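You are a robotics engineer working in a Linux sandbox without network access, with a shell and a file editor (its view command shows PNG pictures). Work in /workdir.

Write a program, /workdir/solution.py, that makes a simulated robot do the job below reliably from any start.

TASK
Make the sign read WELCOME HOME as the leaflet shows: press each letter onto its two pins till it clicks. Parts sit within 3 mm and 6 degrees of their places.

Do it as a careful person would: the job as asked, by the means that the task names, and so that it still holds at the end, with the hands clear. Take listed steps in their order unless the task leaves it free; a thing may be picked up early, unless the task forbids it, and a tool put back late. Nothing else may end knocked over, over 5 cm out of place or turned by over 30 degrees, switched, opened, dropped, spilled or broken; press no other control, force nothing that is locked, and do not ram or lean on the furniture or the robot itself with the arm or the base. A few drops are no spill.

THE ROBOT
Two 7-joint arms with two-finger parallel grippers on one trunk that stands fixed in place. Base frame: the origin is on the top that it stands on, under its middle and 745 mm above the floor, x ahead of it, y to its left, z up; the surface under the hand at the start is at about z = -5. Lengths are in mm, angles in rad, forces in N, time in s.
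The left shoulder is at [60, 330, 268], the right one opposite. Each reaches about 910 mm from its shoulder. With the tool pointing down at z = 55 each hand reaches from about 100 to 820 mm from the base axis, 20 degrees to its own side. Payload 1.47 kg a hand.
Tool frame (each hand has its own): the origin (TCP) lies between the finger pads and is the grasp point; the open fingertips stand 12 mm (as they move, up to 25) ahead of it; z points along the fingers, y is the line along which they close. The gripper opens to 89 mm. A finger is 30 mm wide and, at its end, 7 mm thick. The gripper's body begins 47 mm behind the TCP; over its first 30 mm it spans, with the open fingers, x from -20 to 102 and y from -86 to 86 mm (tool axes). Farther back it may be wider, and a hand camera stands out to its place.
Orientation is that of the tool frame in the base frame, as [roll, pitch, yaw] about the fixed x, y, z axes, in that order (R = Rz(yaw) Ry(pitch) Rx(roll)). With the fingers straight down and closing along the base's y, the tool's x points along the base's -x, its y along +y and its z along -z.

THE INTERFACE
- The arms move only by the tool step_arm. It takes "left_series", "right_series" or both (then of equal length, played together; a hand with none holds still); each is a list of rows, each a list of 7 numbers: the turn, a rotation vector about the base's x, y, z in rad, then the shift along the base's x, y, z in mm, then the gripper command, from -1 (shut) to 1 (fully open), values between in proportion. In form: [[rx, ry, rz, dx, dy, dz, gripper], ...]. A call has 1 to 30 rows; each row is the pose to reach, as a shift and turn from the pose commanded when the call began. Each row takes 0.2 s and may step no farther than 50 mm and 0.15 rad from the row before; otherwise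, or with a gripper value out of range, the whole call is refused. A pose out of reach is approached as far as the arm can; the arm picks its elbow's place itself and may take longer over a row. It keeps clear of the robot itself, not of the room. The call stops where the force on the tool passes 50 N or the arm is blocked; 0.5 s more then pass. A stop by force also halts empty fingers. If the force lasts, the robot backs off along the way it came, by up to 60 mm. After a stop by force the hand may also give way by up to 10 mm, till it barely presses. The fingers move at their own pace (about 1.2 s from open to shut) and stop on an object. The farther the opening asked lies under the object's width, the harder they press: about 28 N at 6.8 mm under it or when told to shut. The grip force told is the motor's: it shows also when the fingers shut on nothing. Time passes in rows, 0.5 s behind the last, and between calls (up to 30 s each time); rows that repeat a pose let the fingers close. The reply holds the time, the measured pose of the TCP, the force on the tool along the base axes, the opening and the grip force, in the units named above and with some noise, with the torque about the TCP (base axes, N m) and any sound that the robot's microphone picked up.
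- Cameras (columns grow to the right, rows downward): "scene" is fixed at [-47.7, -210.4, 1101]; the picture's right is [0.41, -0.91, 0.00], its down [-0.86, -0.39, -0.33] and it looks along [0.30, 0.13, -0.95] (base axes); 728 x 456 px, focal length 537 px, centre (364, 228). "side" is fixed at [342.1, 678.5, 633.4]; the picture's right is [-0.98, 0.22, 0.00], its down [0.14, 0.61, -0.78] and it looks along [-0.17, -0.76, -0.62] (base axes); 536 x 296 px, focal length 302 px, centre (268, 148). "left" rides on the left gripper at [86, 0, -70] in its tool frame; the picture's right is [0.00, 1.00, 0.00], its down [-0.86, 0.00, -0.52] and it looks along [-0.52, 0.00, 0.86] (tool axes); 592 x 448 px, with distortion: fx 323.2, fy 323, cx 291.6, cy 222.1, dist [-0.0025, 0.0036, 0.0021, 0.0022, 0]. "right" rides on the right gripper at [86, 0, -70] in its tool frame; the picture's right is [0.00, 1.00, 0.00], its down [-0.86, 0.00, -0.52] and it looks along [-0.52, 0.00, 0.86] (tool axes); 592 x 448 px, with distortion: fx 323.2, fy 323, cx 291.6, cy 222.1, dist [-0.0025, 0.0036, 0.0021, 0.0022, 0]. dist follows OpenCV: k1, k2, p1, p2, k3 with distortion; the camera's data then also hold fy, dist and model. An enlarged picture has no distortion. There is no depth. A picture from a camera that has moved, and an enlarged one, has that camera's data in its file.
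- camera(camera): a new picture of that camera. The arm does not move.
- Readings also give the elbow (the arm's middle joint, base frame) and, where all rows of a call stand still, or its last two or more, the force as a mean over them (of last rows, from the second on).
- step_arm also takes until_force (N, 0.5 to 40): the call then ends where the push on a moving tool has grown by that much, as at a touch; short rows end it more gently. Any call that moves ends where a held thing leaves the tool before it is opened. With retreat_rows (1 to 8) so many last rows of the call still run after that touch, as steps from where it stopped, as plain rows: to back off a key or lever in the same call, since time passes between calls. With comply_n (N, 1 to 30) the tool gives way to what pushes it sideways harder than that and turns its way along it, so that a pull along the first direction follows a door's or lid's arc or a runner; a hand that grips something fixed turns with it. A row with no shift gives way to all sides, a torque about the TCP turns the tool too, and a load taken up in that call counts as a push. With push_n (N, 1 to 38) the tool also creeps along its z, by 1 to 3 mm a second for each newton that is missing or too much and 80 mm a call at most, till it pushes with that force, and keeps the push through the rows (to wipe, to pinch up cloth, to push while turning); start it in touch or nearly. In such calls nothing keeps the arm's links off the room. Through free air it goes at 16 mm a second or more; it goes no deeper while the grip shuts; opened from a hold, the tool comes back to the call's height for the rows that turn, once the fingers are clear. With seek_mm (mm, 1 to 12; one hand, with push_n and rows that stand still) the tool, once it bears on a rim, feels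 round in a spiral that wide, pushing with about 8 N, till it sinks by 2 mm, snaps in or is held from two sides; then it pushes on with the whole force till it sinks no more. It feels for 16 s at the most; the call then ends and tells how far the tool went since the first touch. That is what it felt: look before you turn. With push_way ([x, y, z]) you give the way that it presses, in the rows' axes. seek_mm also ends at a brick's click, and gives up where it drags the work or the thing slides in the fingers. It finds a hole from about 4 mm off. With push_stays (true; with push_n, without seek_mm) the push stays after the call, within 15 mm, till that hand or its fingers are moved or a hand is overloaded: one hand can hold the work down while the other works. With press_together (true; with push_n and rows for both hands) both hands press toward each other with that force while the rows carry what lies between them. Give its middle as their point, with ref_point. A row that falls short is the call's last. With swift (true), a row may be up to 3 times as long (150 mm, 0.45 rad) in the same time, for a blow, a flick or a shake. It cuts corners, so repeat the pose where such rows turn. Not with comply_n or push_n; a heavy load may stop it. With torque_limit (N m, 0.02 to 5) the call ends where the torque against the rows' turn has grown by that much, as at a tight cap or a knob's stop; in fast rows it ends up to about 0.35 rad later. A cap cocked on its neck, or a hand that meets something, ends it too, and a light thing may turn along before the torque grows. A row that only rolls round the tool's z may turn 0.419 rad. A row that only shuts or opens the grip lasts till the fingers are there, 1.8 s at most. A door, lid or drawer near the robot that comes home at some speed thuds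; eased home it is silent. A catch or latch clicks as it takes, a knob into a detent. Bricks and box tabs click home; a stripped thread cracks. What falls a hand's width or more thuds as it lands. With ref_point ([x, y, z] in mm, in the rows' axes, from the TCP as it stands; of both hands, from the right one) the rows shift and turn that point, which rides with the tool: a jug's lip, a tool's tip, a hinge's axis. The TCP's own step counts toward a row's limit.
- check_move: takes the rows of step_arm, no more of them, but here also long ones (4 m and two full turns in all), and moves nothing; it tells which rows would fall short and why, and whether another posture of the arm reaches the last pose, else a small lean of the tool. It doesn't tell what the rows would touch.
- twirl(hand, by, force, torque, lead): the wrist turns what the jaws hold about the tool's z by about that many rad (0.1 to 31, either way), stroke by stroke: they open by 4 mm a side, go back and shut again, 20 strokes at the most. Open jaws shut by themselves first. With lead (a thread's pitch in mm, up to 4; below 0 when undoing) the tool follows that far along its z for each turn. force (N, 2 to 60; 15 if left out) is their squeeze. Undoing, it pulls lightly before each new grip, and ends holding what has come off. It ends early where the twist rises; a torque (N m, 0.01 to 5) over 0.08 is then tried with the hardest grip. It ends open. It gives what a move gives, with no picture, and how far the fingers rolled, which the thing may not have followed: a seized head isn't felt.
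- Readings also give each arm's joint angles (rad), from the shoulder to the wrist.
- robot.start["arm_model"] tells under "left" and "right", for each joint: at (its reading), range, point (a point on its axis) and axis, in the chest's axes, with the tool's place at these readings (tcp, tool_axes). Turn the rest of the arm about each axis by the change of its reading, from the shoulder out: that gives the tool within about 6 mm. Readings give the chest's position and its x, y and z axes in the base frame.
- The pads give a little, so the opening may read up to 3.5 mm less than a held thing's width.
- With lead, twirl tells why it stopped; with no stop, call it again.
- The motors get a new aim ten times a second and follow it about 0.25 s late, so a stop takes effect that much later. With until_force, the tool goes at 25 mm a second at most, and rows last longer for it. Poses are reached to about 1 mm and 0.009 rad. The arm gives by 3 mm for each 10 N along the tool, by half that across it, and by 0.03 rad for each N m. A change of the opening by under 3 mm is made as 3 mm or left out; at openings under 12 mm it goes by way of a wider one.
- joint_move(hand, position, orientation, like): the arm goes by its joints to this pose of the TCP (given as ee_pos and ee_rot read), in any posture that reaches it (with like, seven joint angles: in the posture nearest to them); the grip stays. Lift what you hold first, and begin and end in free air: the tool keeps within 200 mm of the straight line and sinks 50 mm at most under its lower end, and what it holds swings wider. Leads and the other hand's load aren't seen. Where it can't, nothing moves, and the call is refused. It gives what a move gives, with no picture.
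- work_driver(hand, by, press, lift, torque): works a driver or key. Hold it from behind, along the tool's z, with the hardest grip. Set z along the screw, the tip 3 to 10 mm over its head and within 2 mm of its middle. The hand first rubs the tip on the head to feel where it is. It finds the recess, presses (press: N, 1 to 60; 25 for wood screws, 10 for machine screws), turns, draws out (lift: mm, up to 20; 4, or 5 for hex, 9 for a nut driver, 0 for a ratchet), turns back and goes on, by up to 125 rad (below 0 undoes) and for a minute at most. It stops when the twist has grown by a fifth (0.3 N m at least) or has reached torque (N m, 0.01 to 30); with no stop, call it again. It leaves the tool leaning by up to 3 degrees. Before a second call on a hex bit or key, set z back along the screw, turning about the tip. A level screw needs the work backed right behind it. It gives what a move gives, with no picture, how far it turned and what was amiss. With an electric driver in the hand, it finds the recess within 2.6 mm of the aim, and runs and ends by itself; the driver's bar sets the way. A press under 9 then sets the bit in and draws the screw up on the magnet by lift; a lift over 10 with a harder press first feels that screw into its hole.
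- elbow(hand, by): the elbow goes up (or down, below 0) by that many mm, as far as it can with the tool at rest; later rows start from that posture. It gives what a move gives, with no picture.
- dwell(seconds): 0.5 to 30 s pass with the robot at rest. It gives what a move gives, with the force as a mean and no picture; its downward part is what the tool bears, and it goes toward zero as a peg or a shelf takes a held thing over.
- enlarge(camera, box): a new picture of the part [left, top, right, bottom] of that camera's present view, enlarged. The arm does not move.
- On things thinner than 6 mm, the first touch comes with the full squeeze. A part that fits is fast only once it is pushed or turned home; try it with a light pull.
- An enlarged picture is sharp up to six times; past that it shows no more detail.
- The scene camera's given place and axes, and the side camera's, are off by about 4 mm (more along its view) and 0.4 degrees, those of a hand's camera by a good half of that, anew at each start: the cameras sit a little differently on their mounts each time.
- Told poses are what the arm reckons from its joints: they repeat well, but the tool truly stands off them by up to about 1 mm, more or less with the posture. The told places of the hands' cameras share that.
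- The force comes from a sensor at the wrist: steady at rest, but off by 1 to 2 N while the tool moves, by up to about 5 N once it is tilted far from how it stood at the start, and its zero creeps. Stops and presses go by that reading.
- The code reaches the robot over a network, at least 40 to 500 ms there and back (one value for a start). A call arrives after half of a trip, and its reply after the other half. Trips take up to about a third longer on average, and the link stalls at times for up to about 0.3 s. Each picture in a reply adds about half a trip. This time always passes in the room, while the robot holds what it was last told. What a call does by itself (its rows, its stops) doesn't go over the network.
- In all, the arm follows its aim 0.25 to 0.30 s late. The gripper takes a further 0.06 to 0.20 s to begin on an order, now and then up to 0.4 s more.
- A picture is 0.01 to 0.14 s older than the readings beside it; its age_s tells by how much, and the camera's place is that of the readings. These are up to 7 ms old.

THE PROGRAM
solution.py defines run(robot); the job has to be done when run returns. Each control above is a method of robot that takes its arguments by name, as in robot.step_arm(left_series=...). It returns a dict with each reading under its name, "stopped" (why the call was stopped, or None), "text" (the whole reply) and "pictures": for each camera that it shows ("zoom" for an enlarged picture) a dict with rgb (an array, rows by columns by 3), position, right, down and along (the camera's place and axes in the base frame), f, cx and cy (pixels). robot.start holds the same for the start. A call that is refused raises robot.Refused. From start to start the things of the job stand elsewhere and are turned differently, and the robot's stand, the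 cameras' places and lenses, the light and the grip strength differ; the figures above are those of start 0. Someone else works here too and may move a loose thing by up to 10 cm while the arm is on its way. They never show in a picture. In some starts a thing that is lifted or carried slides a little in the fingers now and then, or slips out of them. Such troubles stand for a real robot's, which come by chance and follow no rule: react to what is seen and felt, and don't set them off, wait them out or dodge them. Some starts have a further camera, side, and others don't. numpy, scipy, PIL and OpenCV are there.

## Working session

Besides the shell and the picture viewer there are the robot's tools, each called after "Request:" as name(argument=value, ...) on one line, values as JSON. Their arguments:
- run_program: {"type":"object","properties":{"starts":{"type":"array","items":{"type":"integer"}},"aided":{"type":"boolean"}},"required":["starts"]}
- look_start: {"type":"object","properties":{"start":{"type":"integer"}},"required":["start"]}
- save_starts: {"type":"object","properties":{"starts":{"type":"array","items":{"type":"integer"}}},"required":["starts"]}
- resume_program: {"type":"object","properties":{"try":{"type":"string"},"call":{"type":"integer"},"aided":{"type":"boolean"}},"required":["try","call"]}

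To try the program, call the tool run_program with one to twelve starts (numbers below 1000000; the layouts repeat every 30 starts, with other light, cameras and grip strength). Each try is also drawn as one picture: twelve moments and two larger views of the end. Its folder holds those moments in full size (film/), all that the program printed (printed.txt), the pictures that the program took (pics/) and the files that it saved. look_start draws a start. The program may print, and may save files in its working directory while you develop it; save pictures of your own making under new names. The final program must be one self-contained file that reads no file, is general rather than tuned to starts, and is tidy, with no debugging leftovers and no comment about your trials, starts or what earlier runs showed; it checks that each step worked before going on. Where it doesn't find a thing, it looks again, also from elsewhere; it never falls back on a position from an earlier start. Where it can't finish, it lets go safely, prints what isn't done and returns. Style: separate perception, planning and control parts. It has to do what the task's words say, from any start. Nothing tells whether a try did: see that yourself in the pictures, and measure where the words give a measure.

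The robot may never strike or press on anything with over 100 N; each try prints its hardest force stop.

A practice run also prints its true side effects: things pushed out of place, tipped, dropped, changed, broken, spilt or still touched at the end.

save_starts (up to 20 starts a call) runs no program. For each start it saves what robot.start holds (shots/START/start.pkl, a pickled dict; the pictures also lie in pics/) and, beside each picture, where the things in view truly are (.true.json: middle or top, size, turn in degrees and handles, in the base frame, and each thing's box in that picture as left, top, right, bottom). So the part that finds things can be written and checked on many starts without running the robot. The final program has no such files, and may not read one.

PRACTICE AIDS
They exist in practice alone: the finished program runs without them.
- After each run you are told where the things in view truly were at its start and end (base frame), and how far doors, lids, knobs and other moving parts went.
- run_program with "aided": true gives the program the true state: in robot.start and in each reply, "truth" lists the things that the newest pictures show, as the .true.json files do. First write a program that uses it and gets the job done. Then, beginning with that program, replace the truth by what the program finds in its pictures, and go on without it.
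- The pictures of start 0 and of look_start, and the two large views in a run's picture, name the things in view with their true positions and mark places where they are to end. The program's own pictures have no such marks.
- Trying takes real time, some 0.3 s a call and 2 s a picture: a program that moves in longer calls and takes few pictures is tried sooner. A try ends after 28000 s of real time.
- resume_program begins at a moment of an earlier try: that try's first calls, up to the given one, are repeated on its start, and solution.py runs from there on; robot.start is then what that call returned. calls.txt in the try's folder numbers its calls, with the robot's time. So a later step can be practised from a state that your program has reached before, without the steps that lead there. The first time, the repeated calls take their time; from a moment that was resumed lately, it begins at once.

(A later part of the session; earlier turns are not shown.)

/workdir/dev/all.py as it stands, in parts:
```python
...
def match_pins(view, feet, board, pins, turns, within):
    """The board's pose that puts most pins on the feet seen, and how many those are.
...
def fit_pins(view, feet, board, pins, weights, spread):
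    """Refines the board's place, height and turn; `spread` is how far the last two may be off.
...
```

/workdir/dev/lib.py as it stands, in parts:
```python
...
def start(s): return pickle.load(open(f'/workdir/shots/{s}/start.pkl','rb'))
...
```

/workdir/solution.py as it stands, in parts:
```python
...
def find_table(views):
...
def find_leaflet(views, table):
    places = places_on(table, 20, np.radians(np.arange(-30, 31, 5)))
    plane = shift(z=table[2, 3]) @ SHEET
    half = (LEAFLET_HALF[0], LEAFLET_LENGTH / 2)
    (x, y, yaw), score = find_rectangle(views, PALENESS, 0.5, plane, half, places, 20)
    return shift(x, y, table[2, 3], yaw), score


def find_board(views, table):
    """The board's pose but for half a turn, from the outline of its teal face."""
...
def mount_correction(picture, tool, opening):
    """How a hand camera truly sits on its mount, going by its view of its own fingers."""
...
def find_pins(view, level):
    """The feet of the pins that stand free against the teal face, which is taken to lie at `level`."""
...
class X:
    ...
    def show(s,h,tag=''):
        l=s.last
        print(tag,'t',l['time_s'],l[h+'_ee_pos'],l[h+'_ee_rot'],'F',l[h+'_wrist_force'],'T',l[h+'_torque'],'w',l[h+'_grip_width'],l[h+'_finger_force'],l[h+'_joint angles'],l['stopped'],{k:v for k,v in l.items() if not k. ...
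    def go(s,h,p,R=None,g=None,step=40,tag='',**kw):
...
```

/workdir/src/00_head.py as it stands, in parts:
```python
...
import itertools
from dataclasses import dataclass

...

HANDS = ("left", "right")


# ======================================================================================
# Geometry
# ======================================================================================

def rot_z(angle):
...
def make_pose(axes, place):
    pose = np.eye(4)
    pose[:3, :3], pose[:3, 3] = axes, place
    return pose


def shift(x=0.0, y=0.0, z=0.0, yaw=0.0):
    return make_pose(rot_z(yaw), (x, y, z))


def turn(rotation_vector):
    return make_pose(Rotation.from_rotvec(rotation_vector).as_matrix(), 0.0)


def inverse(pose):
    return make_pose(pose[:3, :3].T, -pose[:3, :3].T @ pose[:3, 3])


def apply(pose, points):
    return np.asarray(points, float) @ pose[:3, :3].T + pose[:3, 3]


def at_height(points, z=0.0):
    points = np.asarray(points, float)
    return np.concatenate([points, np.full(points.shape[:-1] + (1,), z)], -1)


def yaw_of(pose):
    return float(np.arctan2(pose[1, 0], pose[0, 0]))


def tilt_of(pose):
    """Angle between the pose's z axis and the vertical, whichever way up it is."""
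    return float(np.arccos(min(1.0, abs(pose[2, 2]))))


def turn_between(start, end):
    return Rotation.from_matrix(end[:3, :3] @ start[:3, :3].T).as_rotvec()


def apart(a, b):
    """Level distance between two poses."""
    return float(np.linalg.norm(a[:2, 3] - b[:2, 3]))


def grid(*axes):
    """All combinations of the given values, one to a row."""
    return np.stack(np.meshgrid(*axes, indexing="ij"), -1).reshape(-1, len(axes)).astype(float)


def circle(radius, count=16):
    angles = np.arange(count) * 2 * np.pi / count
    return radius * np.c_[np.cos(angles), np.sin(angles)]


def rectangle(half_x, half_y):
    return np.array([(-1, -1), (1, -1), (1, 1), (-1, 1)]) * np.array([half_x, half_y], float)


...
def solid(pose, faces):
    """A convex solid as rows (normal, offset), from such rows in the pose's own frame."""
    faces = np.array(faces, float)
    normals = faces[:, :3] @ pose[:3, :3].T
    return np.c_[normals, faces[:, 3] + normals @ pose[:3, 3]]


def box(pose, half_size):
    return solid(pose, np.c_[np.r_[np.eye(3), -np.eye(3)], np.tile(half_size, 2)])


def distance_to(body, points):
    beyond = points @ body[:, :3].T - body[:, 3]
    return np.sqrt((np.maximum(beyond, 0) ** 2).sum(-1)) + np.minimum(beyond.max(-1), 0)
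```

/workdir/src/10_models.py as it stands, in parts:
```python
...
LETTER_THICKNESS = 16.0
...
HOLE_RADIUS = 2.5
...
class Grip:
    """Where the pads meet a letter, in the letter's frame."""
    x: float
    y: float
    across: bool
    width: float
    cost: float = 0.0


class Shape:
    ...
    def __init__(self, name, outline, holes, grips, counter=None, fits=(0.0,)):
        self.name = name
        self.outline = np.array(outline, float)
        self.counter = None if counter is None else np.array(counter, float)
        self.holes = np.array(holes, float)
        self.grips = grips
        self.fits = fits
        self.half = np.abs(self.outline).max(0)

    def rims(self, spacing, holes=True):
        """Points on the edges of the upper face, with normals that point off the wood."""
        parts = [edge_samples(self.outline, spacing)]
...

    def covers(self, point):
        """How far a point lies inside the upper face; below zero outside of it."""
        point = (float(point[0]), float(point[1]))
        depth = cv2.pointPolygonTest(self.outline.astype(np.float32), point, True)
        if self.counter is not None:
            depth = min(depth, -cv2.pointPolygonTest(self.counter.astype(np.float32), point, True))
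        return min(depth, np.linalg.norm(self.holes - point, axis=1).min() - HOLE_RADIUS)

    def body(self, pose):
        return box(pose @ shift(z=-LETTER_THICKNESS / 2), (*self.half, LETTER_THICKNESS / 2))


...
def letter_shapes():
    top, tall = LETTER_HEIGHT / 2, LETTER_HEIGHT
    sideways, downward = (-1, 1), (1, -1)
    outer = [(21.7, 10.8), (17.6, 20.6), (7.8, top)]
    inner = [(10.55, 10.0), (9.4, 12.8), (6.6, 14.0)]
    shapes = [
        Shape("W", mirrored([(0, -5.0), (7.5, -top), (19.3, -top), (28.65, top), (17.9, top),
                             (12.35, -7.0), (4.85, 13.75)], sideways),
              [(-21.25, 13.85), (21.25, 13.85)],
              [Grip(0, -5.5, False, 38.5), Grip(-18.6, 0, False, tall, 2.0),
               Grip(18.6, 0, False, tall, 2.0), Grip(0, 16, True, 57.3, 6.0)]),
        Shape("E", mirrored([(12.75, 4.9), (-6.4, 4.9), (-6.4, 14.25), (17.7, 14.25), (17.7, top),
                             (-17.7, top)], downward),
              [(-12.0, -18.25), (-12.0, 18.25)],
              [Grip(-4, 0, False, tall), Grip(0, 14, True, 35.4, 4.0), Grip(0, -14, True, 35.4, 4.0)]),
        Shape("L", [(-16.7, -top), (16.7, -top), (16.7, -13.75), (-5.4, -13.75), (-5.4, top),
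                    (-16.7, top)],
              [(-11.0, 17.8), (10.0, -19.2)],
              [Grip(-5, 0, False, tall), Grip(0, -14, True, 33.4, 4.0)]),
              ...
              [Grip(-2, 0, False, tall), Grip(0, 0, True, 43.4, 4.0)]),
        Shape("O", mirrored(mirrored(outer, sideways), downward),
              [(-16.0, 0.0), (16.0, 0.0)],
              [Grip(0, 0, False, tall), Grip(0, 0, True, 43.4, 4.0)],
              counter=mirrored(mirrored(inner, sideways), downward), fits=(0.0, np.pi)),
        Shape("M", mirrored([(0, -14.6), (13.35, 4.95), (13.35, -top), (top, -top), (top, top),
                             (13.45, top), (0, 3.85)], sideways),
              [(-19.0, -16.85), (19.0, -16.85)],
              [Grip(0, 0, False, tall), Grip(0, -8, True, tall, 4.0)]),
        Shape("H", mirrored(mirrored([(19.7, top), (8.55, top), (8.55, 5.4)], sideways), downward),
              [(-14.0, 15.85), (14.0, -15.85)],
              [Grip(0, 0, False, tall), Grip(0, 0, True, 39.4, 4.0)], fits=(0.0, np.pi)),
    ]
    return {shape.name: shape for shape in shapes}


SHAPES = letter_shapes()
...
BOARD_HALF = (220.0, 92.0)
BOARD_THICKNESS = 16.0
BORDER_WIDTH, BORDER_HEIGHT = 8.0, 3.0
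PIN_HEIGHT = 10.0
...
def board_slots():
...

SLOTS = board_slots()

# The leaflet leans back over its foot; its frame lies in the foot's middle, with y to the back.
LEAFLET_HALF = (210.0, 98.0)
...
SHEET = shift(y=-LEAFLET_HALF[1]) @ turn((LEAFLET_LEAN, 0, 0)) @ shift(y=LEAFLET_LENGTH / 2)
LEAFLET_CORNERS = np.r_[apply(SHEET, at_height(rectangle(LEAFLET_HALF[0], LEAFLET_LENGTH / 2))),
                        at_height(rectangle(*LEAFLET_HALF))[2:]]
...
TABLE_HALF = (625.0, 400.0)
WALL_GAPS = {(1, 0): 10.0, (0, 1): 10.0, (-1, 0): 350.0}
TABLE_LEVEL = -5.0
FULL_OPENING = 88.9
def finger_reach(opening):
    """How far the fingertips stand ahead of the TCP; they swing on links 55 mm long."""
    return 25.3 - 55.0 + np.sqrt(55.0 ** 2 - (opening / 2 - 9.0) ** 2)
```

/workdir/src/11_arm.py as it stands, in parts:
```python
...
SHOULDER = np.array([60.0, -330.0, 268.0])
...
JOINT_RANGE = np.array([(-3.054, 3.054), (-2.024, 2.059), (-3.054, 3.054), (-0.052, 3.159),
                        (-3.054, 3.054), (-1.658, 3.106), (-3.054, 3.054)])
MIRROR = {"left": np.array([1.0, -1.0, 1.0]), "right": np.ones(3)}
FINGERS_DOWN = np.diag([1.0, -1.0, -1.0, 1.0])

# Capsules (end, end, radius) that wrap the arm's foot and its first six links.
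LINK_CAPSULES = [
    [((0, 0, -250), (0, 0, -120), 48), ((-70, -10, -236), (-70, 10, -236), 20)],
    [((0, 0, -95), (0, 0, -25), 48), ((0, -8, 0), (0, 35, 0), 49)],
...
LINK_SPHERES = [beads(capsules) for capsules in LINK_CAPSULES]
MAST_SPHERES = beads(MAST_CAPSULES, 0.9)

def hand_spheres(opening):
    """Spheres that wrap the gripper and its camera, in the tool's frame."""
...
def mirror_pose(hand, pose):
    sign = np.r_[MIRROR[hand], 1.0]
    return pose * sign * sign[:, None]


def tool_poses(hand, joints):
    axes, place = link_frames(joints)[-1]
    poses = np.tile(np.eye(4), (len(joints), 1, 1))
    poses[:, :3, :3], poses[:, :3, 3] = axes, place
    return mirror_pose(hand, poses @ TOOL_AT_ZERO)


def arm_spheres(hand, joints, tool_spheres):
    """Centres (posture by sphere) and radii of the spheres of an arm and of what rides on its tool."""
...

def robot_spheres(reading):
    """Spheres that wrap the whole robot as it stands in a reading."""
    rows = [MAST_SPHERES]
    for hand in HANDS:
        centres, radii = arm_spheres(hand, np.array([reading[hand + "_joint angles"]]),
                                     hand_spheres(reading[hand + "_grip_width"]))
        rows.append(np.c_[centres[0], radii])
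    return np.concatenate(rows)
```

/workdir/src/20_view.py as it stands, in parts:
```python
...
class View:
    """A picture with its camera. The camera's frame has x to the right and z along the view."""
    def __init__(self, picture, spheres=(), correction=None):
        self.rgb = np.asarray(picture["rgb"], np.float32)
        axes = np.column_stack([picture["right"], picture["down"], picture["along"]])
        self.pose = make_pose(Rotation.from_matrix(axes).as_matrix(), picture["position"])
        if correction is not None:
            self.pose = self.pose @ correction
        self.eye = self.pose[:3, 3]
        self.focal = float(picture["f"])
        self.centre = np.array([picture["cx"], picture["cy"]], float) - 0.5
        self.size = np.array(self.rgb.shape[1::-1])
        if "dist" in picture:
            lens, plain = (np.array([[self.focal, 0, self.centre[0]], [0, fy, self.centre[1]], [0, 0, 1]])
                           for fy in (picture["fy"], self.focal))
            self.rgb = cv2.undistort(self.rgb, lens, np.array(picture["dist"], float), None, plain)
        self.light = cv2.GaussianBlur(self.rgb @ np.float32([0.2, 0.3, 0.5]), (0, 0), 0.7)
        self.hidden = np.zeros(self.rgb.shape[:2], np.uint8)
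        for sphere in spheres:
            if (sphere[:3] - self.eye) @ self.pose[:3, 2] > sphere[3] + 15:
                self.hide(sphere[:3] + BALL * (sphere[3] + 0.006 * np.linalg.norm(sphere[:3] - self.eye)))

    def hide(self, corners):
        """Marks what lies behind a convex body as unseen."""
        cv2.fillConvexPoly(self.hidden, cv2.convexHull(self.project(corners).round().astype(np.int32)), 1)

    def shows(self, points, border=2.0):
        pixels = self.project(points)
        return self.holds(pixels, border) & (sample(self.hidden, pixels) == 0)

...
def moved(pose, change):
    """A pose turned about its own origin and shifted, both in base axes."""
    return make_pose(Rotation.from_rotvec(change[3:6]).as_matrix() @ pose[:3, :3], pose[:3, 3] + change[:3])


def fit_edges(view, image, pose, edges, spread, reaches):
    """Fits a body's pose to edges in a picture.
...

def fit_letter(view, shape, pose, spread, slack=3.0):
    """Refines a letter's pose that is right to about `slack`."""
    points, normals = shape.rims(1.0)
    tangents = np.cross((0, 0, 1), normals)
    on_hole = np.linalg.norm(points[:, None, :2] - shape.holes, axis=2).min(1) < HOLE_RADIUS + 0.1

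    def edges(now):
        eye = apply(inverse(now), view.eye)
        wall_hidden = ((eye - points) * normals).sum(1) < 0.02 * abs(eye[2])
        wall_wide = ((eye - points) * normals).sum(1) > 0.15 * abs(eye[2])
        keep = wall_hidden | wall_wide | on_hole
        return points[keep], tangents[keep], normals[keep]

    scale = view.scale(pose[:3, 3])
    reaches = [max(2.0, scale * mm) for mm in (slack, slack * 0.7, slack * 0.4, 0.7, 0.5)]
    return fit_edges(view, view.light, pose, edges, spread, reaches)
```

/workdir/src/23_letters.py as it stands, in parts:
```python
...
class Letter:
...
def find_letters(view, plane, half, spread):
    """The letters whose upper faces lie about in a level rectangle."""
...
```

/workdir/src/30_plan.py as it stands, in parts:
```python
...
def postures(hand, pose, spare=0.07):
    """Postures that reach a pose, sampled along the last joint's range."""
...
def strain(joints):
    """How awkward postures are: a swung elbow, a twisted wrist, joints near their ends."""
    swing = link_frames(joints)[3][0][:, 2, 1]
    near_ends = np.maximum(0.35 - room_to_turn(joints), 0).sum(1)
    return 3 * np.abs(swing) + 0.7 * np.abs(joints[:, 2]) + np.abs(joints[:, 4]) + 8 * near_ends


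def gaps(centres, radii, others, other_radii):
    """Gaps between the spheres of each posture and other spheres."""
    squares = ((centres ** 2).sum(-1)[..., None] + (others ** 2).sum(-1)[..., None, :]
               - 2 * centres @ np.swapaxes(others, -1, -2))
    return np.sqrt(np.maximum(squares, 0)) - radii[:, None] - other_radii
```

View /workdir/dev/m.png

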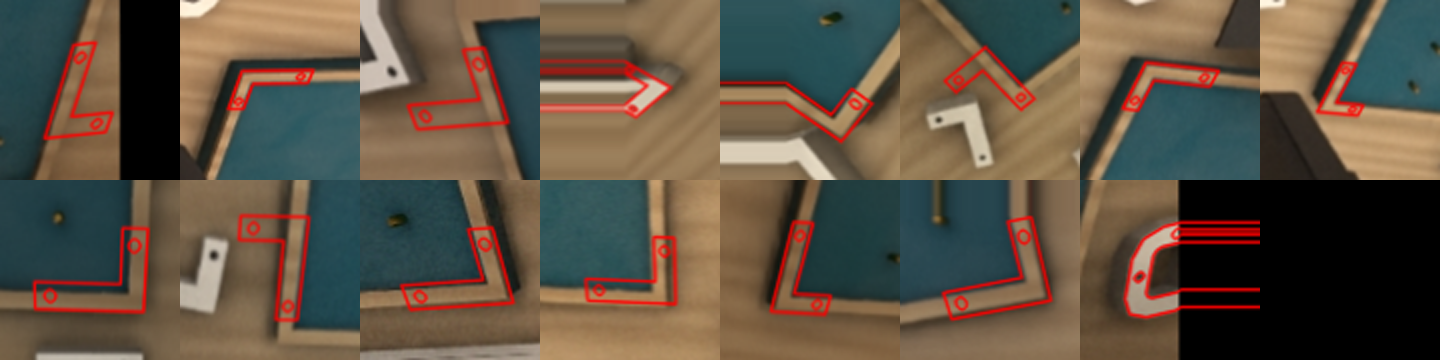

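```bash
cd /workdir; python3 - <<'E'
p='src/10_models.py';s=open(p).read()
s=s.replace('''    """Where the pads meet a letter, in the letter's frame."""
    x: float
    y: float
    across: bool
    width: float
    cost: float = 0.0
''','''    """Where the pads meet a letter, in the letter's frame."""
    x: float
    y: float
    across: bool
    width: float
    cost: float = 0.0
    in_notch: bool = False
''')
s=s.replace('''        self.half = np.abs(self.outline).max(0)
''','''        self.half = np.abs(self.outline).max(0)
        rings = [self.outline] if counter is None else [self.outline, self.counter]
        self.face = cv2.fillPoly(np.zeros((320, 320), np.uint8), [np.int32(4 * ring + 160.5) for ring in rings], 1)
''')
a=s.index('    def covers');b=s.index('    def body')
s=s[:a]+'''    def covers(self, points):
        cells = np.clip(4 * points[..., :2] + 160.5, 0, 319).astype(int)
        return self.face[cells[..., 1], cells[..., 0]] > 0

    def spheres(self, pose):
        radius = LETTER_THICKNESS / 2
        centres = at_height(grid(*[np.linspace(-1, 1, 4)] * 2) * (self.half - 0.8 * radius), -radius)
        return at_height(apply(pose, centres), radius)

    def nearest_fit(self, pose, other):
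        """Of the poses in which the letter looks as it does in `pose`, the one most like `other`."""
        return min((pose @ shift(yaw=yaw) for yaw in self.fits), key=lambda fit: angle_between(fit, other))

'''+s[b:]
s=s.replace('''[Grip(0, -5.5, False, 38.5), Grip(-18.6, 0, False, tall, 2.0),
               Grip(18.6, 0, False, tall, 2.0), Grip(0, 16, True, 57.3, 6.0)]''','''[Grip(0, -5.5, False, 38.5, in_notch=True), Grip(-18.6, 0, False, tall, 1.0),
               Grip(18.6, 0, False, tall, 1.0), Grip(0, 16, True, 57.3, 2.0)]''')
s=s.replace("[Grip(0, 0, False, tall), Grip(0, -8, True, tall, 4.0)]","[Grip(0, -8, True, tall), Grip(-12, 0, False, tall, 1.0), Grip(12, 0, False, tall, 1.0)]")
s=s.replace(", 4.0)",", 0.8)")
s=s.replace('''SLOTS = board_slots()
''','''SLOTS = board_slots()
BOARD_CORNERS = at_height(rectangle(*BOARD_HALF))
''')
s=s.replace("WALL_GAPS = {(1, 0): 10.0, (0, 1): 10.0, (-1, 0): 350.0}","WALL_GAPS = {(1, 0): 10.0, (0, 1): 10.0, (-1, 0): 350.0, (0, -1): 400.0}")
open(p,'w').write(s)
p='src/00_head.py';s=open(p).read()
s=s.replace('''def apart(a, b):''','''def angle_between(a, b):
    return float(np.linalg.norm(turn_between(a, b)))


def apart(a, b):''')
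s=s.replace("from dataclasses import dataclass","from dataclasses import dataclass, replace")
s=s.replace('''HANDS = ("left", "right")
''','''HANDS = ("left", "right")
OTHER = {"left": "right", "right": "left"}


class Trouble(Exception):
    """A step did not work out."""
''')
open(p,'w').write(s)
p='src/11_arm.py';s=open(p).read()
s=s.replace('''FINGERS_DOWN = np.diag([1.0, -1.0, -1.0, 1.0])
''','''FINGERS_DOWN = np.diag([1.0, -1.0, -1.0, 1.0])
CAMERA_MOUNT = shift(86, 0, -70) @ turn((0, -0.545, 0)) @ shift(yaw=np.pi / 2)
CAMERA_FIELD = (0.88, 0.66)
PLATE_HALF = (76.0, 76.0, 10.0)
''')
s=s.replace('''MAST_SPHERES = beads''','''LINK_STARTS = np.cumsum([0] + [len(spheres) for spheres in LINK_SPHERES])
MAST_SPHERES = beads''')
a=s.index('def robot_spheres')
s=s[:a]+'''def standing_spheres(hand, joints, opening=FULL_OPENING):
    centres, radii = arm_spheres(hand, np.array([joints]), hand_spheres(opening))
    return np.c_[centres[0], radii]


def robot_spheres(reading):
    """Spheres that wrap the whole robot as it stands in a reading."""
    return np.concatenate([MAST_SPHERES] + [
        standing_spheres(hand, reading[hand + "_joint angles"], reading[hand + "_grip_width"]) for hand in HANDS])


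'''
open(p,'w').write(s)
p='src/20_view.py';s=open(p).read()
s=s.replace("cv2.GaussianBlur(self.rgb @ np.float32([0.2, 0.3, 0.5]), (0, 0), 0.7)","cv2.GaussianBlur(self.rgb, (0, 0), 0.7).min(2)")
a=s.index('def fit_letter')
s=s[:a]+'''def fit_letter(view, shape, pose, spread, aloft=False):
    """Refines a letter's pose that is right to about 3 mm. Aloft, its lower edges show as well."""
    points, normals = shape.rims(1.0)
    on_hole = np.linalg.norm(points[:, None, :2] - shape.holes, axis=2).min(1) < HOLE_RADIUS + 0.1
    below = points - (0, 0, LETTER_THICKNESS)

    def edges(now):
        eye = apply(inverse(now), view.eye)
        facing = ((eye - points) * normals).sum(1) / abs(eye[2])
        upper = (facing < 0.02) | (facing > 0.15) | on_hole
        rays = below + np.linspace(0.2, 1.15, 6)[:, None, None] * (eye - below) / (1 + abs(eye[2]) / LETTER_THICKNESS)
        lower = aloft & (facing > 0.15) & ~on_hole & ~shape.covers(rays).any(0)
        outward = np.r_[normals[upper], normals[lower]]
        return np.r_[points[upper], below[lower]], np.cross((0, 0, 1), outward), outward

    scale = view.scale(pose[:3, 3])
    return fit_edges(view, view.light, pose, edges, spread, [max(2.0, scale * mm) for mm in (3, 2.1, 1.2, 0.7, 0.5)])


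'''
open(p,'w').write(s)
p='src/23_letters.py';s=open(p).read()
s+='''def find_held_letter(view, shape, tool, expected):
    """The pose of the letter in the fingers, which may have slid or swung from where it is expected."""
    slides = sorted(grid((0, -5, 5), (0, 4, -4, 8), (0, -0.2, 0.2)), key=lambda s: np.abs(s) @ (1, 0.8, 20))
    best = (expected, 0.0)
    for x, z, swing in slides:
        guess = moved(expected, np.r_[tool[:3, :3] @ (x, 0, z), swing * tool[:3, 1]])
        for spread in ((4, 4, 4, 0.08, 0.08, 0.05), (3, 3, 3, 0.05, 0.05, 0.05)):
            guess, support = fit_letter(view, shape, guess, spread, aloft=True)
        best = max(best, (guess, support), key=lambda fit: fit[1])
        if best[1] > 0.85:
            break
    return best


'''
open(p,'w').write(s)
E
cat > src/24_world.py <<'E'
class World:
    """What is known of the things on the table."""

    def __init__(self, table, leaflet, board):
        self.table, self.leaflet, self.board = table, leaflet, board
        self.loose = []
        self.filled = []
        self.cells = apply(table, at_height(grid(*[np.arange(30 - h, h - 20, 30) for h in TABLE_HALF])))
        self.cells += (0, 0, LETTER_THICKNESS)
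        feet = np.array([(0, 0, 0)] + [SHOULDER * MIRROR[hand] * (1, 1, 0) for hand in HANDS])
        self.cells = self.cells[(distance_to(self.leaflet_body(), self.cells) > 20)
                                & (np.linalg.norm(self.cells[:, None] - feet, axis=2).min(1) > 80)]
        self.unseen = np.ones(len(self.cells), bool)

    def set_board(self, board):
        """Takes a new pose of the board, which also tells how high the table is."""
        self.board = board
        self.table[2, 3] = self.leaflet[2, 3] = board[2, 3] - BOARD_THICKNESS

    def seat(self, slot):
        return self.board @ slot.pose

    def free_pins(self):
        return np.array([slot.pins for slot in SLOTS if slot not in self.filled]).reshape(-1, 3)

    def leaflet_body(self):
        half_x, half_y = LEAFLET_HALF
        return solid(self.leaflet, [(1, 0, 0, half_x), (-1, 0, 0, half_x), (0, 1, 0, half_y),
                                    (0, 0, 1, LEAFLET_CORNERS[:, 2].max() + 2),
                                    (*SHEET[:3, 2], SHEET[:3, 2] @ SHEET[:3, 3])])

    def walls(self):
        return [solid(self.table, [(-x, -y, 0, -np.abs((x, y)) @ TABLE_HALF - gap)])
                for (x, y), gap in WALL_GAPS.items()]

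    def low_things(self, without=None):
        """The solids that stand on the table: plates, the board with its border, and letters."""
        half_x, half_y = BOARD_HALF
        rim = BORDER_WIDTH / 2
        things = [box(shift(*(SHOULDER * MIRROR[hand])[:2], -PLATE_HALF[2]), PLATE_HALF) for hand in HANDS]
        things.append(box(self.board @ shift(z=-BOARD_THICKNESS), (half_x, half_y, BOARD_THICKNESS)))
        for side in (-1, 1):
            things.append(box(self.board @ shift(x=side * (half_x - rim)), (rim, half_y, BORDER_HEIGHT)))
            things.append(box(self.board @ shift(y=side * (half_y - rim)), (half_x, rim, BORDER_HEIGHT)))
        things += [slot.shape.body(self.seat(slot)) for slot in self.filled if slot is not without]
        return things + [letter.shape.body(letter.pose) for letter in self.loose if letter is not without]

    def take_in(self, view):
        """Brings the loose letters, and what is still unseen, up to date with a picture."""
        seen = find_letters(view, self.table @ shift(z=LETTER_THICKNESS), TABLE_HALF, (6, 6, 2, 0.01, 0.01, 0.1))
        seen = [letter for letter in seen if all(apart(letter.pose, self.seat(slot)) > 12 for slot in self.filled)]
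        for k, letter in enumerate(seen):
            for known in self.loose:
                if (known.shape is letter.shape and known.detail > 1.3 * letter.detail
                        and apart(known.pose, letter.pose) < 6 / letter.detail
                        and angle_between(known.shape.nearest_fit(letter.pose, known.pose), known.pose) < 0.1):
                    seen[k] = known
        self.loose = seen + [known for known in self.loose
                             if all(apart(known.pose, letter.pose) > 30 for letter in seen)
                             and not in_plain_view(view, known.pose[None, :3, 3], 38)[0]]
        self.unseen &= ~in_plain_view(view, self.cells, 30)


def in_plain_view(view, spots, radius):
    rays = view.eye - spots
    steep = rays[:, 2] > 0.6 * np.linalg.norm(rays, axis=1)
    return steep & view.shows(spots[:, None] + at_height(np.r_[circle(radius), circle(radius / 2)])).all(1)


class Eyes:
    """Takes pictures, and keeps the world up to date with them."""

    AIMING_BOX = [46, 0, 546, 380]

    def __init__(self, robot, arms):
        self.robot, self.arms = robot, arms
        pictures = robot.start["pictures"]
        self.corrections = {hand: mount_correction(pictures[hand], arms.tool(hand), arms.opening(hand))[0]
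                            for hand in HANDS}
        views = {camera: self.view_of(camera, picture) for camera, picture in pictures.items()}
        self.hand_views = [self.view_of(hand, pictures[hand]) for hand in HANDS]
        leaflet, leaflet_score = find_leaflet(views.values(), TABLE_LEVEL)
        for view in views.values():
            view.hide(apply(leaflet, LEAFLET_CORNERS * 1.04))
        table, _ = find_table(views.values(), leaflet)
        board, board_score = find_board(views.values(), table)
        if min(leaflet_score, board_score) < 0.15:
            raise Trouble("the cameras show no board or no leaflet")
        self.world = World(table, leaflet, board)
        for camera in ("scene",) + HANDS:
            self.world.take_in(views[camera])

    def view_of(self, camera, picture):
        return View(picture, robot_spheres(self.arms.reading), self.corrections.get(camera))

    def picture(self, camera):
        return self.robot.camera(camera=camera)["pictures"][camera]

    def look(self, camera):
        view = self.view_of(camera, self.picture(camera))
        view.hide(apply(self.world.leaflet, LEAFLET_CORNERS * 1.01))
        self.world.take_in(view)
        return view

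    def close_up(self, hand):
        """The fingers, what they hold and what lies before them."""
        self.arms.rest()
        picture = self.robot.enlarge(camera=hand, box=self.AIMING_BOX)["pictures"]["zoom"]
        return View(picture, correction=self.corrections[hand])

    def locate_board(self, hand):
        """Finds the board's exact pose, and which way round it lies, from its pins."""
        picture, world = self.picture(hand), self.world
        view, pins = self.view_of(hand, picture), world.free_pins()
        self.hand_views.append(self.view_of(hand, picture))
        feet = find_pins(view, world.board[2, 3])
        turns = np.radians(np.arange(-6, 6.1, 1.5))
        board, count = match_pins(view, feet, world.board, pins, np.r_[turns, turns + np.pi], 30)
        print('locate', len(feet), count)  #DBG
        if count < max(2, 0.55 * len(pins)):
            return False
        world.set_board(fit_pins(view, feet, board, pins, np.ones(len(pins)), (5.0, 0.1))[0])
        view.hide(apply(world.leaflet, LEAFLET_CORNERS * 1.04))
        world.take_in(view)
        return True

    def locate_leaflet(self):
        leaflet, score = find_leaflet(self.hand_views, self.world.table[2, 3], self.world.leaflet)
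        if score > 0.12:
            self.world.leaflet = leaflet

    def locate_seat(self, view, slot):
        """Where a slot's letter has to go, as this very picture shows its two pins."""
        world = self.world
        pins, feet = world.free_pins(), find_pins(view, world.board[2, 3])
        own = np.linalg.norm(pins[:, None] - slot.pins, axis=2).min(1) < 0.1
        board, count = match_pins(view, feet, world.board, pins, [0.0], 10)
        if count < max(2, len(feet) - 1):
            return None
        board, misses = fit_pins(view, feet, board, pins, np.where(own, 1.0, 0.4), (0.7, 0.02))
        print('  seat', len(feet), count, 'miss', misses[own], 'moved', (board @ slot.pose - world.seat(slot))[:3, 3], round(np.degrees(yaw_of(board) - yaw_of(world.board)), 2))  #DBG
        if np.sort(misses)[1] > 0.8:
            return None
        world.set_board(board)
        return world.seat(slot)


E
cat >> src/30_plan.py <<'E'
class Room:
    """The free space of one arm while the other one stands still."""

    SELF_MARGIN, MAST_MARGIN, ARM_MARGIN, WALL_MARGIN = 6.0, 4.0, 20.0, 25.0
    LINK_MARGIN, FINGER_MARGIN, LEAFLET_MARGIN = 8.0, 1.0, 5.0

    def __init__(self, hand, world, other_joints, without=None):
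        self.hand, self.level = hand, world.table[2, 3]
        self.robot = np.r_[MAST_SPHERES + (0, 0, 0, self.MAST_MARGIN),
                           standing_spheres(OTHER[hand], other_joints) + (0, 0, 0, self.ARM_MARGIN)]
        self.leaflet = world.leaflet_body()
        self.walls = np.concatenate(world.walls())
        self.low_things = world.low_things(without)
        self.pin_tops = apply(world.board, world.free_pins() + (0, 0, PIN_HEIGHT - 2.5))

    def clearance(self, joints, riding):
        """For each posture, the room to spare round the arm, and that round the fingertips and their load."""
        centres, radii = arm_spheres(self.hand, joints, riding)
        spare = [gaps(centres[:, LINK_STARTS[far]:], radii[LINK_STARTS[far]:], centres[:, near], radii[near]).min((1, 2))
                 - self.SELF_MARGIN
                 for near, far in ((np.s_[:LINK_STARTS[3]], 5), (np.s_[LINK_STARTS[3]:LINK_STARTS[6]], 7))]
        centres, radii = centres[:, LINK_STARTS[2]:], radii[LINK_STARTS[2]:]
        spare.append(gaps(centres, radii, self.robot[:, :3], self.robot[:, 3]).min((1, 2)))
        spare.append((distance_to(self.leaflet, centres) - radii).min(1) - self.LEAFLET_MARGIN)
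        spare.append(((centres @ self.walls[:, :3].T - self.walls[:, 3]).min(2) - radii).min(1) - self.WALL_MARGIN)
        ground = centres[..., 2] - self.level
        low = ground - radii < 80
        points = centres[low]
        to_pins = np.maximum(points[:, None] - self.pin_tops, (-np.inf, -np.inf, 0))
        ground[low] = np.min([ground[low], np.linalg.norm(to_pins, axis=2).min(1, initial=99.0) - 2.5]
                             + [distance_to(thing, points) for thing in self.low_things], 0)
        ground, slim = ground - radii, radii < 10
        spare.append(ground[:, ~slim].min(1) - self.LINK_MARGIN)
        return np.min(spare, 0), ground[:, slim].min(1) - self.FINGER_MARGIN

    def stance(self, poses, opening, near=None):
        """The best way to take the tool along a short run of poses, or None.

        With `near`, the arm has to begin in about that posture.
        """
        chain = [postures(self.hand, poses[0])]
        if near is not None:
            chain[0] = chain[0][np.abs(chain[0] - near).max(1).argsort()[:1]]
            chain[0] = chain[0][np.abs(chain[0] - near).max(1) < 0.5]
        else:
            chain[0] = chain[0][strain(chain[0]).argsort()]
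            chain[0] = chain[0][np.sort(np.unique((chain[0] / 0.3).round(), axis=0, return_index=True)[1])]
        for pose in poses[1:]:
            options = postures(self.hand, pose) if len(chain[0]) else []
            if not len(options):
                return None
            jumps = np.linalg.norm(chain[-1][:, None] - options, axis=2)
            chain = [part[jumps.min(1) < 0.6] for part in chain + [options[jumps.argmin(1)]]]
        costs = np.max([strain(part) for part in chain], 0)
        order, best, riding = costs.argsort(), None, hand_spheres(opening)
        for batch in np.split(order, range(1, len(order), 12)):
            if not len(batch) or best and best.cost < costs[batch[0]] + 0.1:
                break
            joints = np.concatenate([part[batch] for part in chain])
            arm, tips = (spare.reshape(len(chain), -1).min(0) for spare in self.clearance(joints, riding))
            totals = np.where(np.minimum(arm, tips) > 0, costs[batch] + 6 * np.maximum(1 - arm / 20, 0) ** 2, np.inf)
            if totals.min() < (best.cost if best else np.inf):
                best = Stance(self.hand, poses, chain[0][batch[totals.argmin()]], float(totals.min()))
        return best

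    def sees(self, joints, points):
        """Which points the hand's camera has in clear view from a posture."""
        camera = tool_poses(self.hand, joints[None])[0] @ CAMERA_MOUNT
        local, rays = apply(inverse(camera), points), points - camera[:3, 3]
        spheres = np.r_[self.robot, standing_spheres(self.hand, joints)] - (*camera[:3, 3], 0)
        spheres = spheres[np.linalg.norm(spheres[:, :3], axis=1) > 65]
        shares = np.clip(rays @ spheres[:, :3].T / (rays ** 2).sum(1, keepdims=True), 0, 1)
        passing = np.linalg.norm(shares[..., None] * rays[:, None] - spheres[:, :3], axis=2) - spheres[:, 3]
        trail = camera[:3, 3] + np.linspace(0, 1, 20)[:, None, None] * rays
        return ((np.abs(local[:, :2]) + 30 < local[:, 2:] * CAMERA_FIELD).all(1) & (passing > 25 * shares).all(1)
                & (distance_to(self.leaflet, trail).min(0) > 10) & (-rays[:, 2] > 0.6 * np.linalg.norm(rays, axis=1)))


@dataclass
class Stance:
    """A run of tool poses, and the posture in which the arm begins it."""
    hand: str
    poses: list
    joints: np.ndarray
    cost: float


class Router:
    """Finds postures between which an arm can move its joints evenly without touching anything."""

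    SPARE = 10.0

    def __init__(self, room, riding, start, goal):
        self.room, self.riding, self.ends = room, riding, np.array([start, goal])
        self.end_spare = np.minimum(*room.clearance(self.ends, riding)) - 1.0
        self.random = np.random.default_rng(0)

    def route(self):
        direct = (self.level_route(lift) for lift in (0, 50, 130, 260))
        route = next((route for route in direct if all(map(self.free, route, route[1:]))), None)
        route = self.shorten(route or self.search())
        return [stop for a, b in zip(route, route[1:]) for stop in self.legs(a, b)]

    def free(self, a, b):
        count = 2 + int(np.abs(b - a) @ (60, 60, 40, 40, 20, 20, 8))
        steps = np.linspace(a, b, count)
        for joints in (steps[4::8], steps):
            away = np.linalg.norm(joints[:, None] - self.ends, axis=2)
            needed = np.minimum(self.SPARE, (self.end_spare + 25 * away).min(1))
            if len(joints) and (np.minimum(*self.room.clearance(joints, self.riding)) < needed).any():
                return False
        return True

    def level_route(self, lift):
        """A route on which the tool keeps its height, or keeps `lift` above it."""
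        shares = np.linspace(0, 1, 6)[slice(None) if lift else slice(1, -1)]
        between = self.ends[0] + shares[:, None] * (self.ends[1] - self.ends[0])
        heights = np.interp(shares, (0, 1), tool_poses(self.room.hand, self.ends)[:, 2, 3]) + lift
        route = [self.ends[0]]
        for joints, pose, height in zip(between, tool_poses(self.room.hand, between), heights):
            pose[2, 3] = height
            options = postures(self.room.hand, pose)
            jumps = np.linalg.norm(options - joints, axis=1)
            route.append(options[jumps.argmin()] if jumps.min(initial=9.0) < 0.5 + lift / 200 else joints)
        return route + [self.ends[1]]

    def search(self):
        """Grows a random tree from either end until the two meet."""
        trees = [[[end]] for end in self.ends]
        for count in range(1500):
            grown, other = trees[count % 2], trees[1 - count % 2]
            aim = self.ends[0] + self.random.random(7) * (self.ends[1] - self.ends[0])
            aim = grown[self.random.integers(len(grown))][-1] if count % 4 < 2 else aim
            aim = np.clip(aim + self.random.normal(0, 0.4, 7), *(JOINT_RANGE + (0.1, -0.1)).T)
            branch = min(grown, key=lambda path: np.linalg.norm(path[-1] - aim))
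            stride = self.random.uniform(0.15, 1.0) / np.linalg.norm(aim - branch[-1])
            tip = branch[-1] + min(1.0, stride) * (aim - branch[-1])
            if self.free(branch[-1], tip):
                grown.append(branch + [tip])
                partner = min(other, key=lambda path: np.linalg.norm(path[-1] - tip))
                if self.free(tip, partner[-1]):
                    return (grown[-1] + partner[::-1])[::1 - 2 * (count % 2)]
        raise Trouble("no free way for the arm")

    def shorten(self, route):
        kept, at = [route[0]], 0
        while at < len(route) - 1:
            at = next(k for k in range(len(route) - 1, at, -1) if k == at + 1 or self.free(route[at], route[k]))
            kept.append(route[at])
        return kept

    def legs(self, a, b):
        """Stops up to b, close enough for the tool to keep near the straight line between them."""
        places = tool_poses(self.room.hand, np.linspace(a, b, 13))[:, :3, 3]
        bulge = np.linalg.norm(places - np.linspace(places[0], places[-1], 13), axis=1).max()
        if bulge < 120 and places[:, 2].min() > places[[0, -1], 2].min() - 30:
            return [b]
        return self.legs(a, (a + b) / 2) + self.legs((a + b) / 2, b)


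@dataclass(frozen=True, eq=False)
class Hold:
    """A way to hold a letter: `tool` is the tool's pose in the letter's frame."""
    shape: Shape
    hand: str
    grip: Grip
    tool: np.ndarray
    cost: float
    play: float

    @property
    def wide(self):
        """The opening with which the fingers come down round the letter."""
        return self.grip.width + self.play + 12 * self.grip.in_notch

    @property
    def loose(self):
        """The opening with which they let go of it."""
        return self.grip.width + 7


def ways_to_hold(shape):
    leans = ((0.0, 0.0), (0.2, 1.5), (-0.2, 1.5), (0.4, 3.5), (-0.4, 3.5))
    bites = ((13.0, 14.0, 0.0), (13.0, 7.0, 1.2), (8.0, 7.0, 3.0))
    holds = []
    for hand, grip, flip, (lean, lean_cost), (depth, play, bite_cost) in itertools.product(
            HANDS, shape.grips, (0, np.pi), leans, bites):
        if not lean or depth > 10 and not grip.in_notch:
            tips = shift(grip.x, grip.y, 15 * abs(np.sin(lean)) - depth, flip + grip.across * np.pi / 2)
            tool = tips @ shift(x=-12 * lean) @ turn((0, lean, 0)) @ shift(z=finger_reach(grip.width)) @ FINGERS_DOWN
            holds.append(Hold(shape, hand, grip, tool, grip.cost + lean_cost + bite_cost, play))
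    return sorted(holds, key=lambda hold: hold.cost)


HOLDS = {shape: ways_to_hold(shape) for shape in SHAPES.values()}


class Planner:
    """Chooses letters, holds, stances and places to look from. The idle arm is taken to be parked."""

    CARRY_HEIGHT, ENTRY_HEIGHT = 52.0, 22.0
    REGRIP_COST = 4.0

    def __init__(self, world, joints):
        self.world = world
        self.penalties = {}
        self.parking = {hand: self.parking_posture(Room(hand, world, joints[OTHER[hand]])) for hand in HANDS}

    def room(self, hand, without=None):
        return Room(hand, self.world, self.parking[OTHER[hand]], without)

    @staticmethod
    def parking_posture(room):
        stances = []
        for outward in (1.2, 0.9, 0.6, 0.3, 0.0, -0.3, -0.6):
            pose = shift(*SHOULDER[:2], 0, -outward) @ shift(250, 0, 300) @ FINGERS_DOWN
            stance = room.stance([mirror_pose(room.hand, pose)], FULL_OPENING)
            if stance:
                stances.append((stance.cost - outward / 2, stance.joints))
        if not stances:
            raise Trouble("no room to park an arm")
        return min(stances, key=lambda option: option[0])[1]

    def shun(self, hold):
        self.penalties[hold] = self.penalties.get(hold, 0.0) + 2.5

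    def table_stance(self, room, hold, pose, opening, near=None):
        """For taking a letter that lies in a pose, or for laying it down there."""
        tool = pose @ hold.tool
        return room.stance([tool @ shift(z=-share * self.CARRY_HEIGHT) for share in (1, 0.5, 0)], opening, near)

    def hover_pose(self, tool, slot):
        """From here the camera sees the slot's pins just ahead of the letter in the fingers."""
        raised = shift(z=self.CARRY_HEIGHT - BOARD_THICKNESS) @ tool
        eye, ray = (raised @ CAMERA_MOUNT)[:3, 3], raised[:3, :3] @ (-0.29, 0, 1)
        pins = apply(self.world.board, slot.pins.mean(0))
        return shift(*(pins - eye - ray * (pins[2] - eye[2]) / ray[2])) @ raised

    def board_stance(self, room, hold, slot):
        """For putting a held letter on its pins."""
        if tilt_of(hold.tool) > 0.3:
            return None
        tools = [self.world.seat(slot) @ shift(yaw=yaw) @ hold.tool for yaw in slot.shape.fits]
        stances = [room.stance([self.hover_pose(tool, slot), shift(z=self.ENTRY_HEIGHT) @ tool, tool], hold.loose)
                   for tool in tools]
        return min(filter(None, stances), key=lambda stance: stance.cost, default=None)

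    def mounting_costs(self, slot):
        """What it takes to put the slot's letter on in each hold, leaving out those not worth it."""
        rooms, costs = {hand: self.room(hand) for hand in HANDS}, {}
        for hold in HOLDS[slot.shape]:
            if 0.5 * hold.cost < min(costs.values(), default=np.inf) + 0.4 * self.REGRIP_COST:
                stance = self.board_stance(rooms[hold.hand], hold, slot)
                if stance:
                    costs[hold] = stance.cost + 0.5 * hold.cost + self.penalties.get(hold, 0.0)
        if not costs:
            raise Trouble("its pins are out of reach")
        return costs

    def pick(self, slot):
        """The cheapest (cost, letter, hold, stance) that gets a letter on its way to a slot, or None."""
        mounting = self.mounting_costs(slot)
        least = min(mounting.values())
        onward = {hold: hold.cost + self.penalties.get(hold, 0.0) + min(mounting.get(hold, np.inf) - least, self.REGRIP_COST)
                  for hold in HOLDS[slot.shape]}
        best = None
        for letter in self.world.loose:
            if letter.shape is slot.shape:
                rooms = {hand: self.room(hand, letter) for hand in HANDS}
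                distance = apart(letter.pose, self.world.seat(slot)) / 500
                for hold in sorted(onward, key=onward.get):
                    if best and best[0] < distance + onward[hold]:
                        break
                    stance = self.table_stance(rooms[hold.hand], hold, letter.pose, hold.wide)
                    if stance and (not best or distance + onward[hold] + stance.cost < best[0]):
                        best = (distance + onward[hold] + stance.cost, letter, hold, stance)
        return best

    def free_spots(self, hands, near):
        """Bare spots of the table, those first that the given hands reach with ease."""
        world = self.world
        spots = at_height(world.cells[~world.unseen, :2], world.table[2, 3] + LETTER_THICKNESS)
        space = np.min([distance_to(thing, spots) for thing in world.low_things() + [world.leaflet_body()]], 0)
        space = np.minimum(space, (TABLE_HALF - np.abs(apply(inverse(world.table), spots)[:, :2])).min(1))
        costs = np.linalg.norm(spots - near, axis=1) / 400 + np.maximum(70 - space, 0) / 20
        for hand in hands:
            reach = np.linalg.norm((spots - SHOULDER * MIRROR[hand])[:, :2], axis=1)
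            costs += np.maximum(np.abs(reach - 420) - 150, 0) / 25
        chosen = []
        for k in costs.argsort():
            if space[k] > 44 and all(np.linalg.norm(spots[k] - spot) > 50 for spot in chosen):
                chosen.append(spots[k])
        return chosen[:16]

    def lay_down(self, hold, near, slot=None):
        """(pose, stance) for laying a held letter on the table, so that it can go on to a slot from there."""
        mounting = self.mounting_costs(slot) if slot else {}
        takers = sorted((taker for taker in mounting if taker.play > 10), key=mounting.get)[:4]
        rooms, best = {hand: self.room(hand) for hand in HANDS}, (np.inf, None, None)
        for rank, spot in enumerate(self.free_spots({hold.hand} | {taker.hand for taker in takers[:1]}, near)):
            if best[0] < 0.6 + 0.3 * rank:
                break
            for yaw in np.arange(8) * np.pi / 4:
                pose = shift(*spot, yaw)
                stance = self.table_stance(rooms[hold.hand], hold, pose, hold.loose)
                if stance and stance.cost < best[0]:
                    nexts = [(taker, self.table_stance(rooms[taker.hand], taker, pose, taker.wide)) for taker in takers]
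                    costs = [found.cost + 3 * (mounting[taker] - mounting[takers[0]]) for taker, found in nexts if found]
                    best = min(best, (stance.cost + min(costs, default=np.inf if slot else 0.0), pose, stance),
                               key=lambda option: option[0])
        if best[1] is None:
            raise Trouble("no bare spot to lay it on")
        return best[1:]

    def viewpoints(self, target, points, weights, distance, hands=HANDS):
        """Stances from which a hand's camera looks at a target, those first that show most of the points."""
        options = []
        for room in map(self.room, hands):
            for yaw, slant in grid(np.arange(8) * np.pi / 4, (0.15, 0.5)):
                tool = (shift(*target, yaw + yaw_of(self.world.board)) @ shift(np.sin(slant) * distance, 0, np.cos(slant) * distance)
                        @ FINGERS_DOWN @ shift(*-CAMERA_MOUNT[:3, 3]))
                stance = room.stance([tool], FULL_OPENING)
                share = weights @ room.sees(stance.joints, points) / weights.sum() if stance else 0.0
                if share > 0:
                    options.append((0.06 * stance.cost + 0.1 * slant - share, stance))
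        return [stance for _, stance in sorted(options, key=lambda option: option[0])]


E
cat > src/40_control.py <<'E'
# ======================================================================================
# Control
# ======================================================================================

class Arms:
    """Moves the arms, and keeps their latest readings and the sounds heard."""

    SHUT = 0.0

    def __init__(self, robot):
        self.robot, self.reading = robot, robot.start
        self.asked = {hand: self.opening(hand) for hand in HANDS}
        self.sounds = ""

    def tool(self, hand):
        return make_pose(Rotation.from_euler("xyz", self.reading[hand + "_ee_rot"]).as_matrix(),
                         self.reading[hand + "_ee_pos"])

    def joints(self, hand):
        return np.array(self.reading[hand + "_joint angles"])

    def opening(self, hand):
        return float(self.reading[hand + "_grip_width"])

    def call(self, control, **arguments):
        try:
            self.reading = control(**arguments)
        except self.robot.Refused as refusal:
            raise Trouble(f"the robot refused a move: {refusal}") from None
        self.sounds += str(self.reading.get("heard", ""))
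        if self.reading.get('heard'): print('  heard', self.reading['heard'])  #DBG
        if self.reading['stopped'] and 'as much as' not in self.reading['stopped']: print('  STOP', self.reading['time_s'], self.reading['stopped'])  #DBG
        return self.reading["stopped"]

    def clicked(self):
        return "snap" in self.sounds or "click" in self.sounds

    def rest(self):
        self.call(self.robot.dwell, seconds=0.5)

    def step(self, hand, change, count, **options):
        """Turns and shifts the tool by `change` in so many even rows; tells why it stopped early."""
        command = min(1.0, 2 * self.asked[hand] / FULL_OPENING - 1)
        rows = [[float(v) * (k + 1) / count for v in change] + [command] for k in range(count)]
        return self.call(self.robot.step_arm, **{hand + "_series": rows}, **options)

    def set_fingers(self, hand, opening):
        if abs(opening - self.asked[hand]) > 1.0:
            self.asked[hand] = opening
            self.step(hand, np.zeros(6), 1)

    def way_to(self, hand, pose):
        now = self.tool(hand)
        return np.r_[turn_between(now, pose), pose[:3, 3] - now[:3, 3]]

    def head_for(self, hand, pose, stride, **options):
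        way = self.way_to(hand, pose)
        count = np.ceil(max(np.linalg.norm(way[:3]) / 0.1, np.linalg.norm(way[3:]) / stride, 1))
        return self.step(hand, way, int(min(count, 30)), **options)

    def glide(self, hand, pose, within=3.0):
        """Takes the tool straight to a pose nearby, through free air."""
        for _ in range(4):
            way = self.way_to(hand, pose)
            if np.linalg.norm(way * (15, 15, 15, 1, 1, 0.3)) < within:
                return
            stopped = self.head_for(hand, pose, 15.0)
            if stopped and "left the tool" not in stopped:
                raise Trouble(stopped)
        if np.linalg.norm(self.way_to(hand, pose)[3:]) > 3.0:
            raise Trouble("the arm falls short of a pose")

    def feel_toward(self, hand, pose, force, stride=2.5, **options):
        """Moves slowly toward a pose till the push grows by `force`; tells how far short of it the tool is."""
        self.head_for(hand, pose, stride, until_force=force, **options)
        return float(np.linalg.norm(self.way_to(hand, pose)[3:]))

    def go_by_joints(self, hand, joints):
        pose = tool_poses(hand, joints[None])[0]
        t0, q0 = self.reading['time_s'], self.joints(hand)  #DBG
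        stopped = self.call(self.robot.joint_move, hand=hand, position=pose[:3, 3].tolist(), like=joints.tolist(),
                            orientation=Rotation.from_matrix(pose[:3, :3]).as_euler("xyz").tolist())
        print('   jm', hand, pose[:3, 3].round(), joints, 'off', np.abs(self.joints(hand) - joints).max().round(2), 'dq', np.abs(q0 - joints).max().round(2), 't', self.reading['time_s'])  #DBG
        if stopped:
            raise Trouble(stopped)


E
cat > src/50_task.py <<'E'
# ======================================================================================
# Task
# ======================================================================================

class Job:
    TOUCH_FORCE, GRIP_PRESS, TIP_PRESSES = 5.0, 26.0, (28.0, 36.0)

    def __init__(self, robot):
        self.arms = Arms(robot)
        self.eyes = Eyes(robot, self.arms)
        self.world = self.eyes.world
        self.planner = Planner(self.world, {hand: self.arms.joints(hand) for hand in HANDS})
        self.load = None

    # Getting about

    def move(self, hand, goal):
        """Takes an arm to a posture, planning anew where it ends a leg off its route."""
        arms = self.arms
        riding = hand_spheres(arms.opening(hand))
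        if self.load and self.load.hand == hand:
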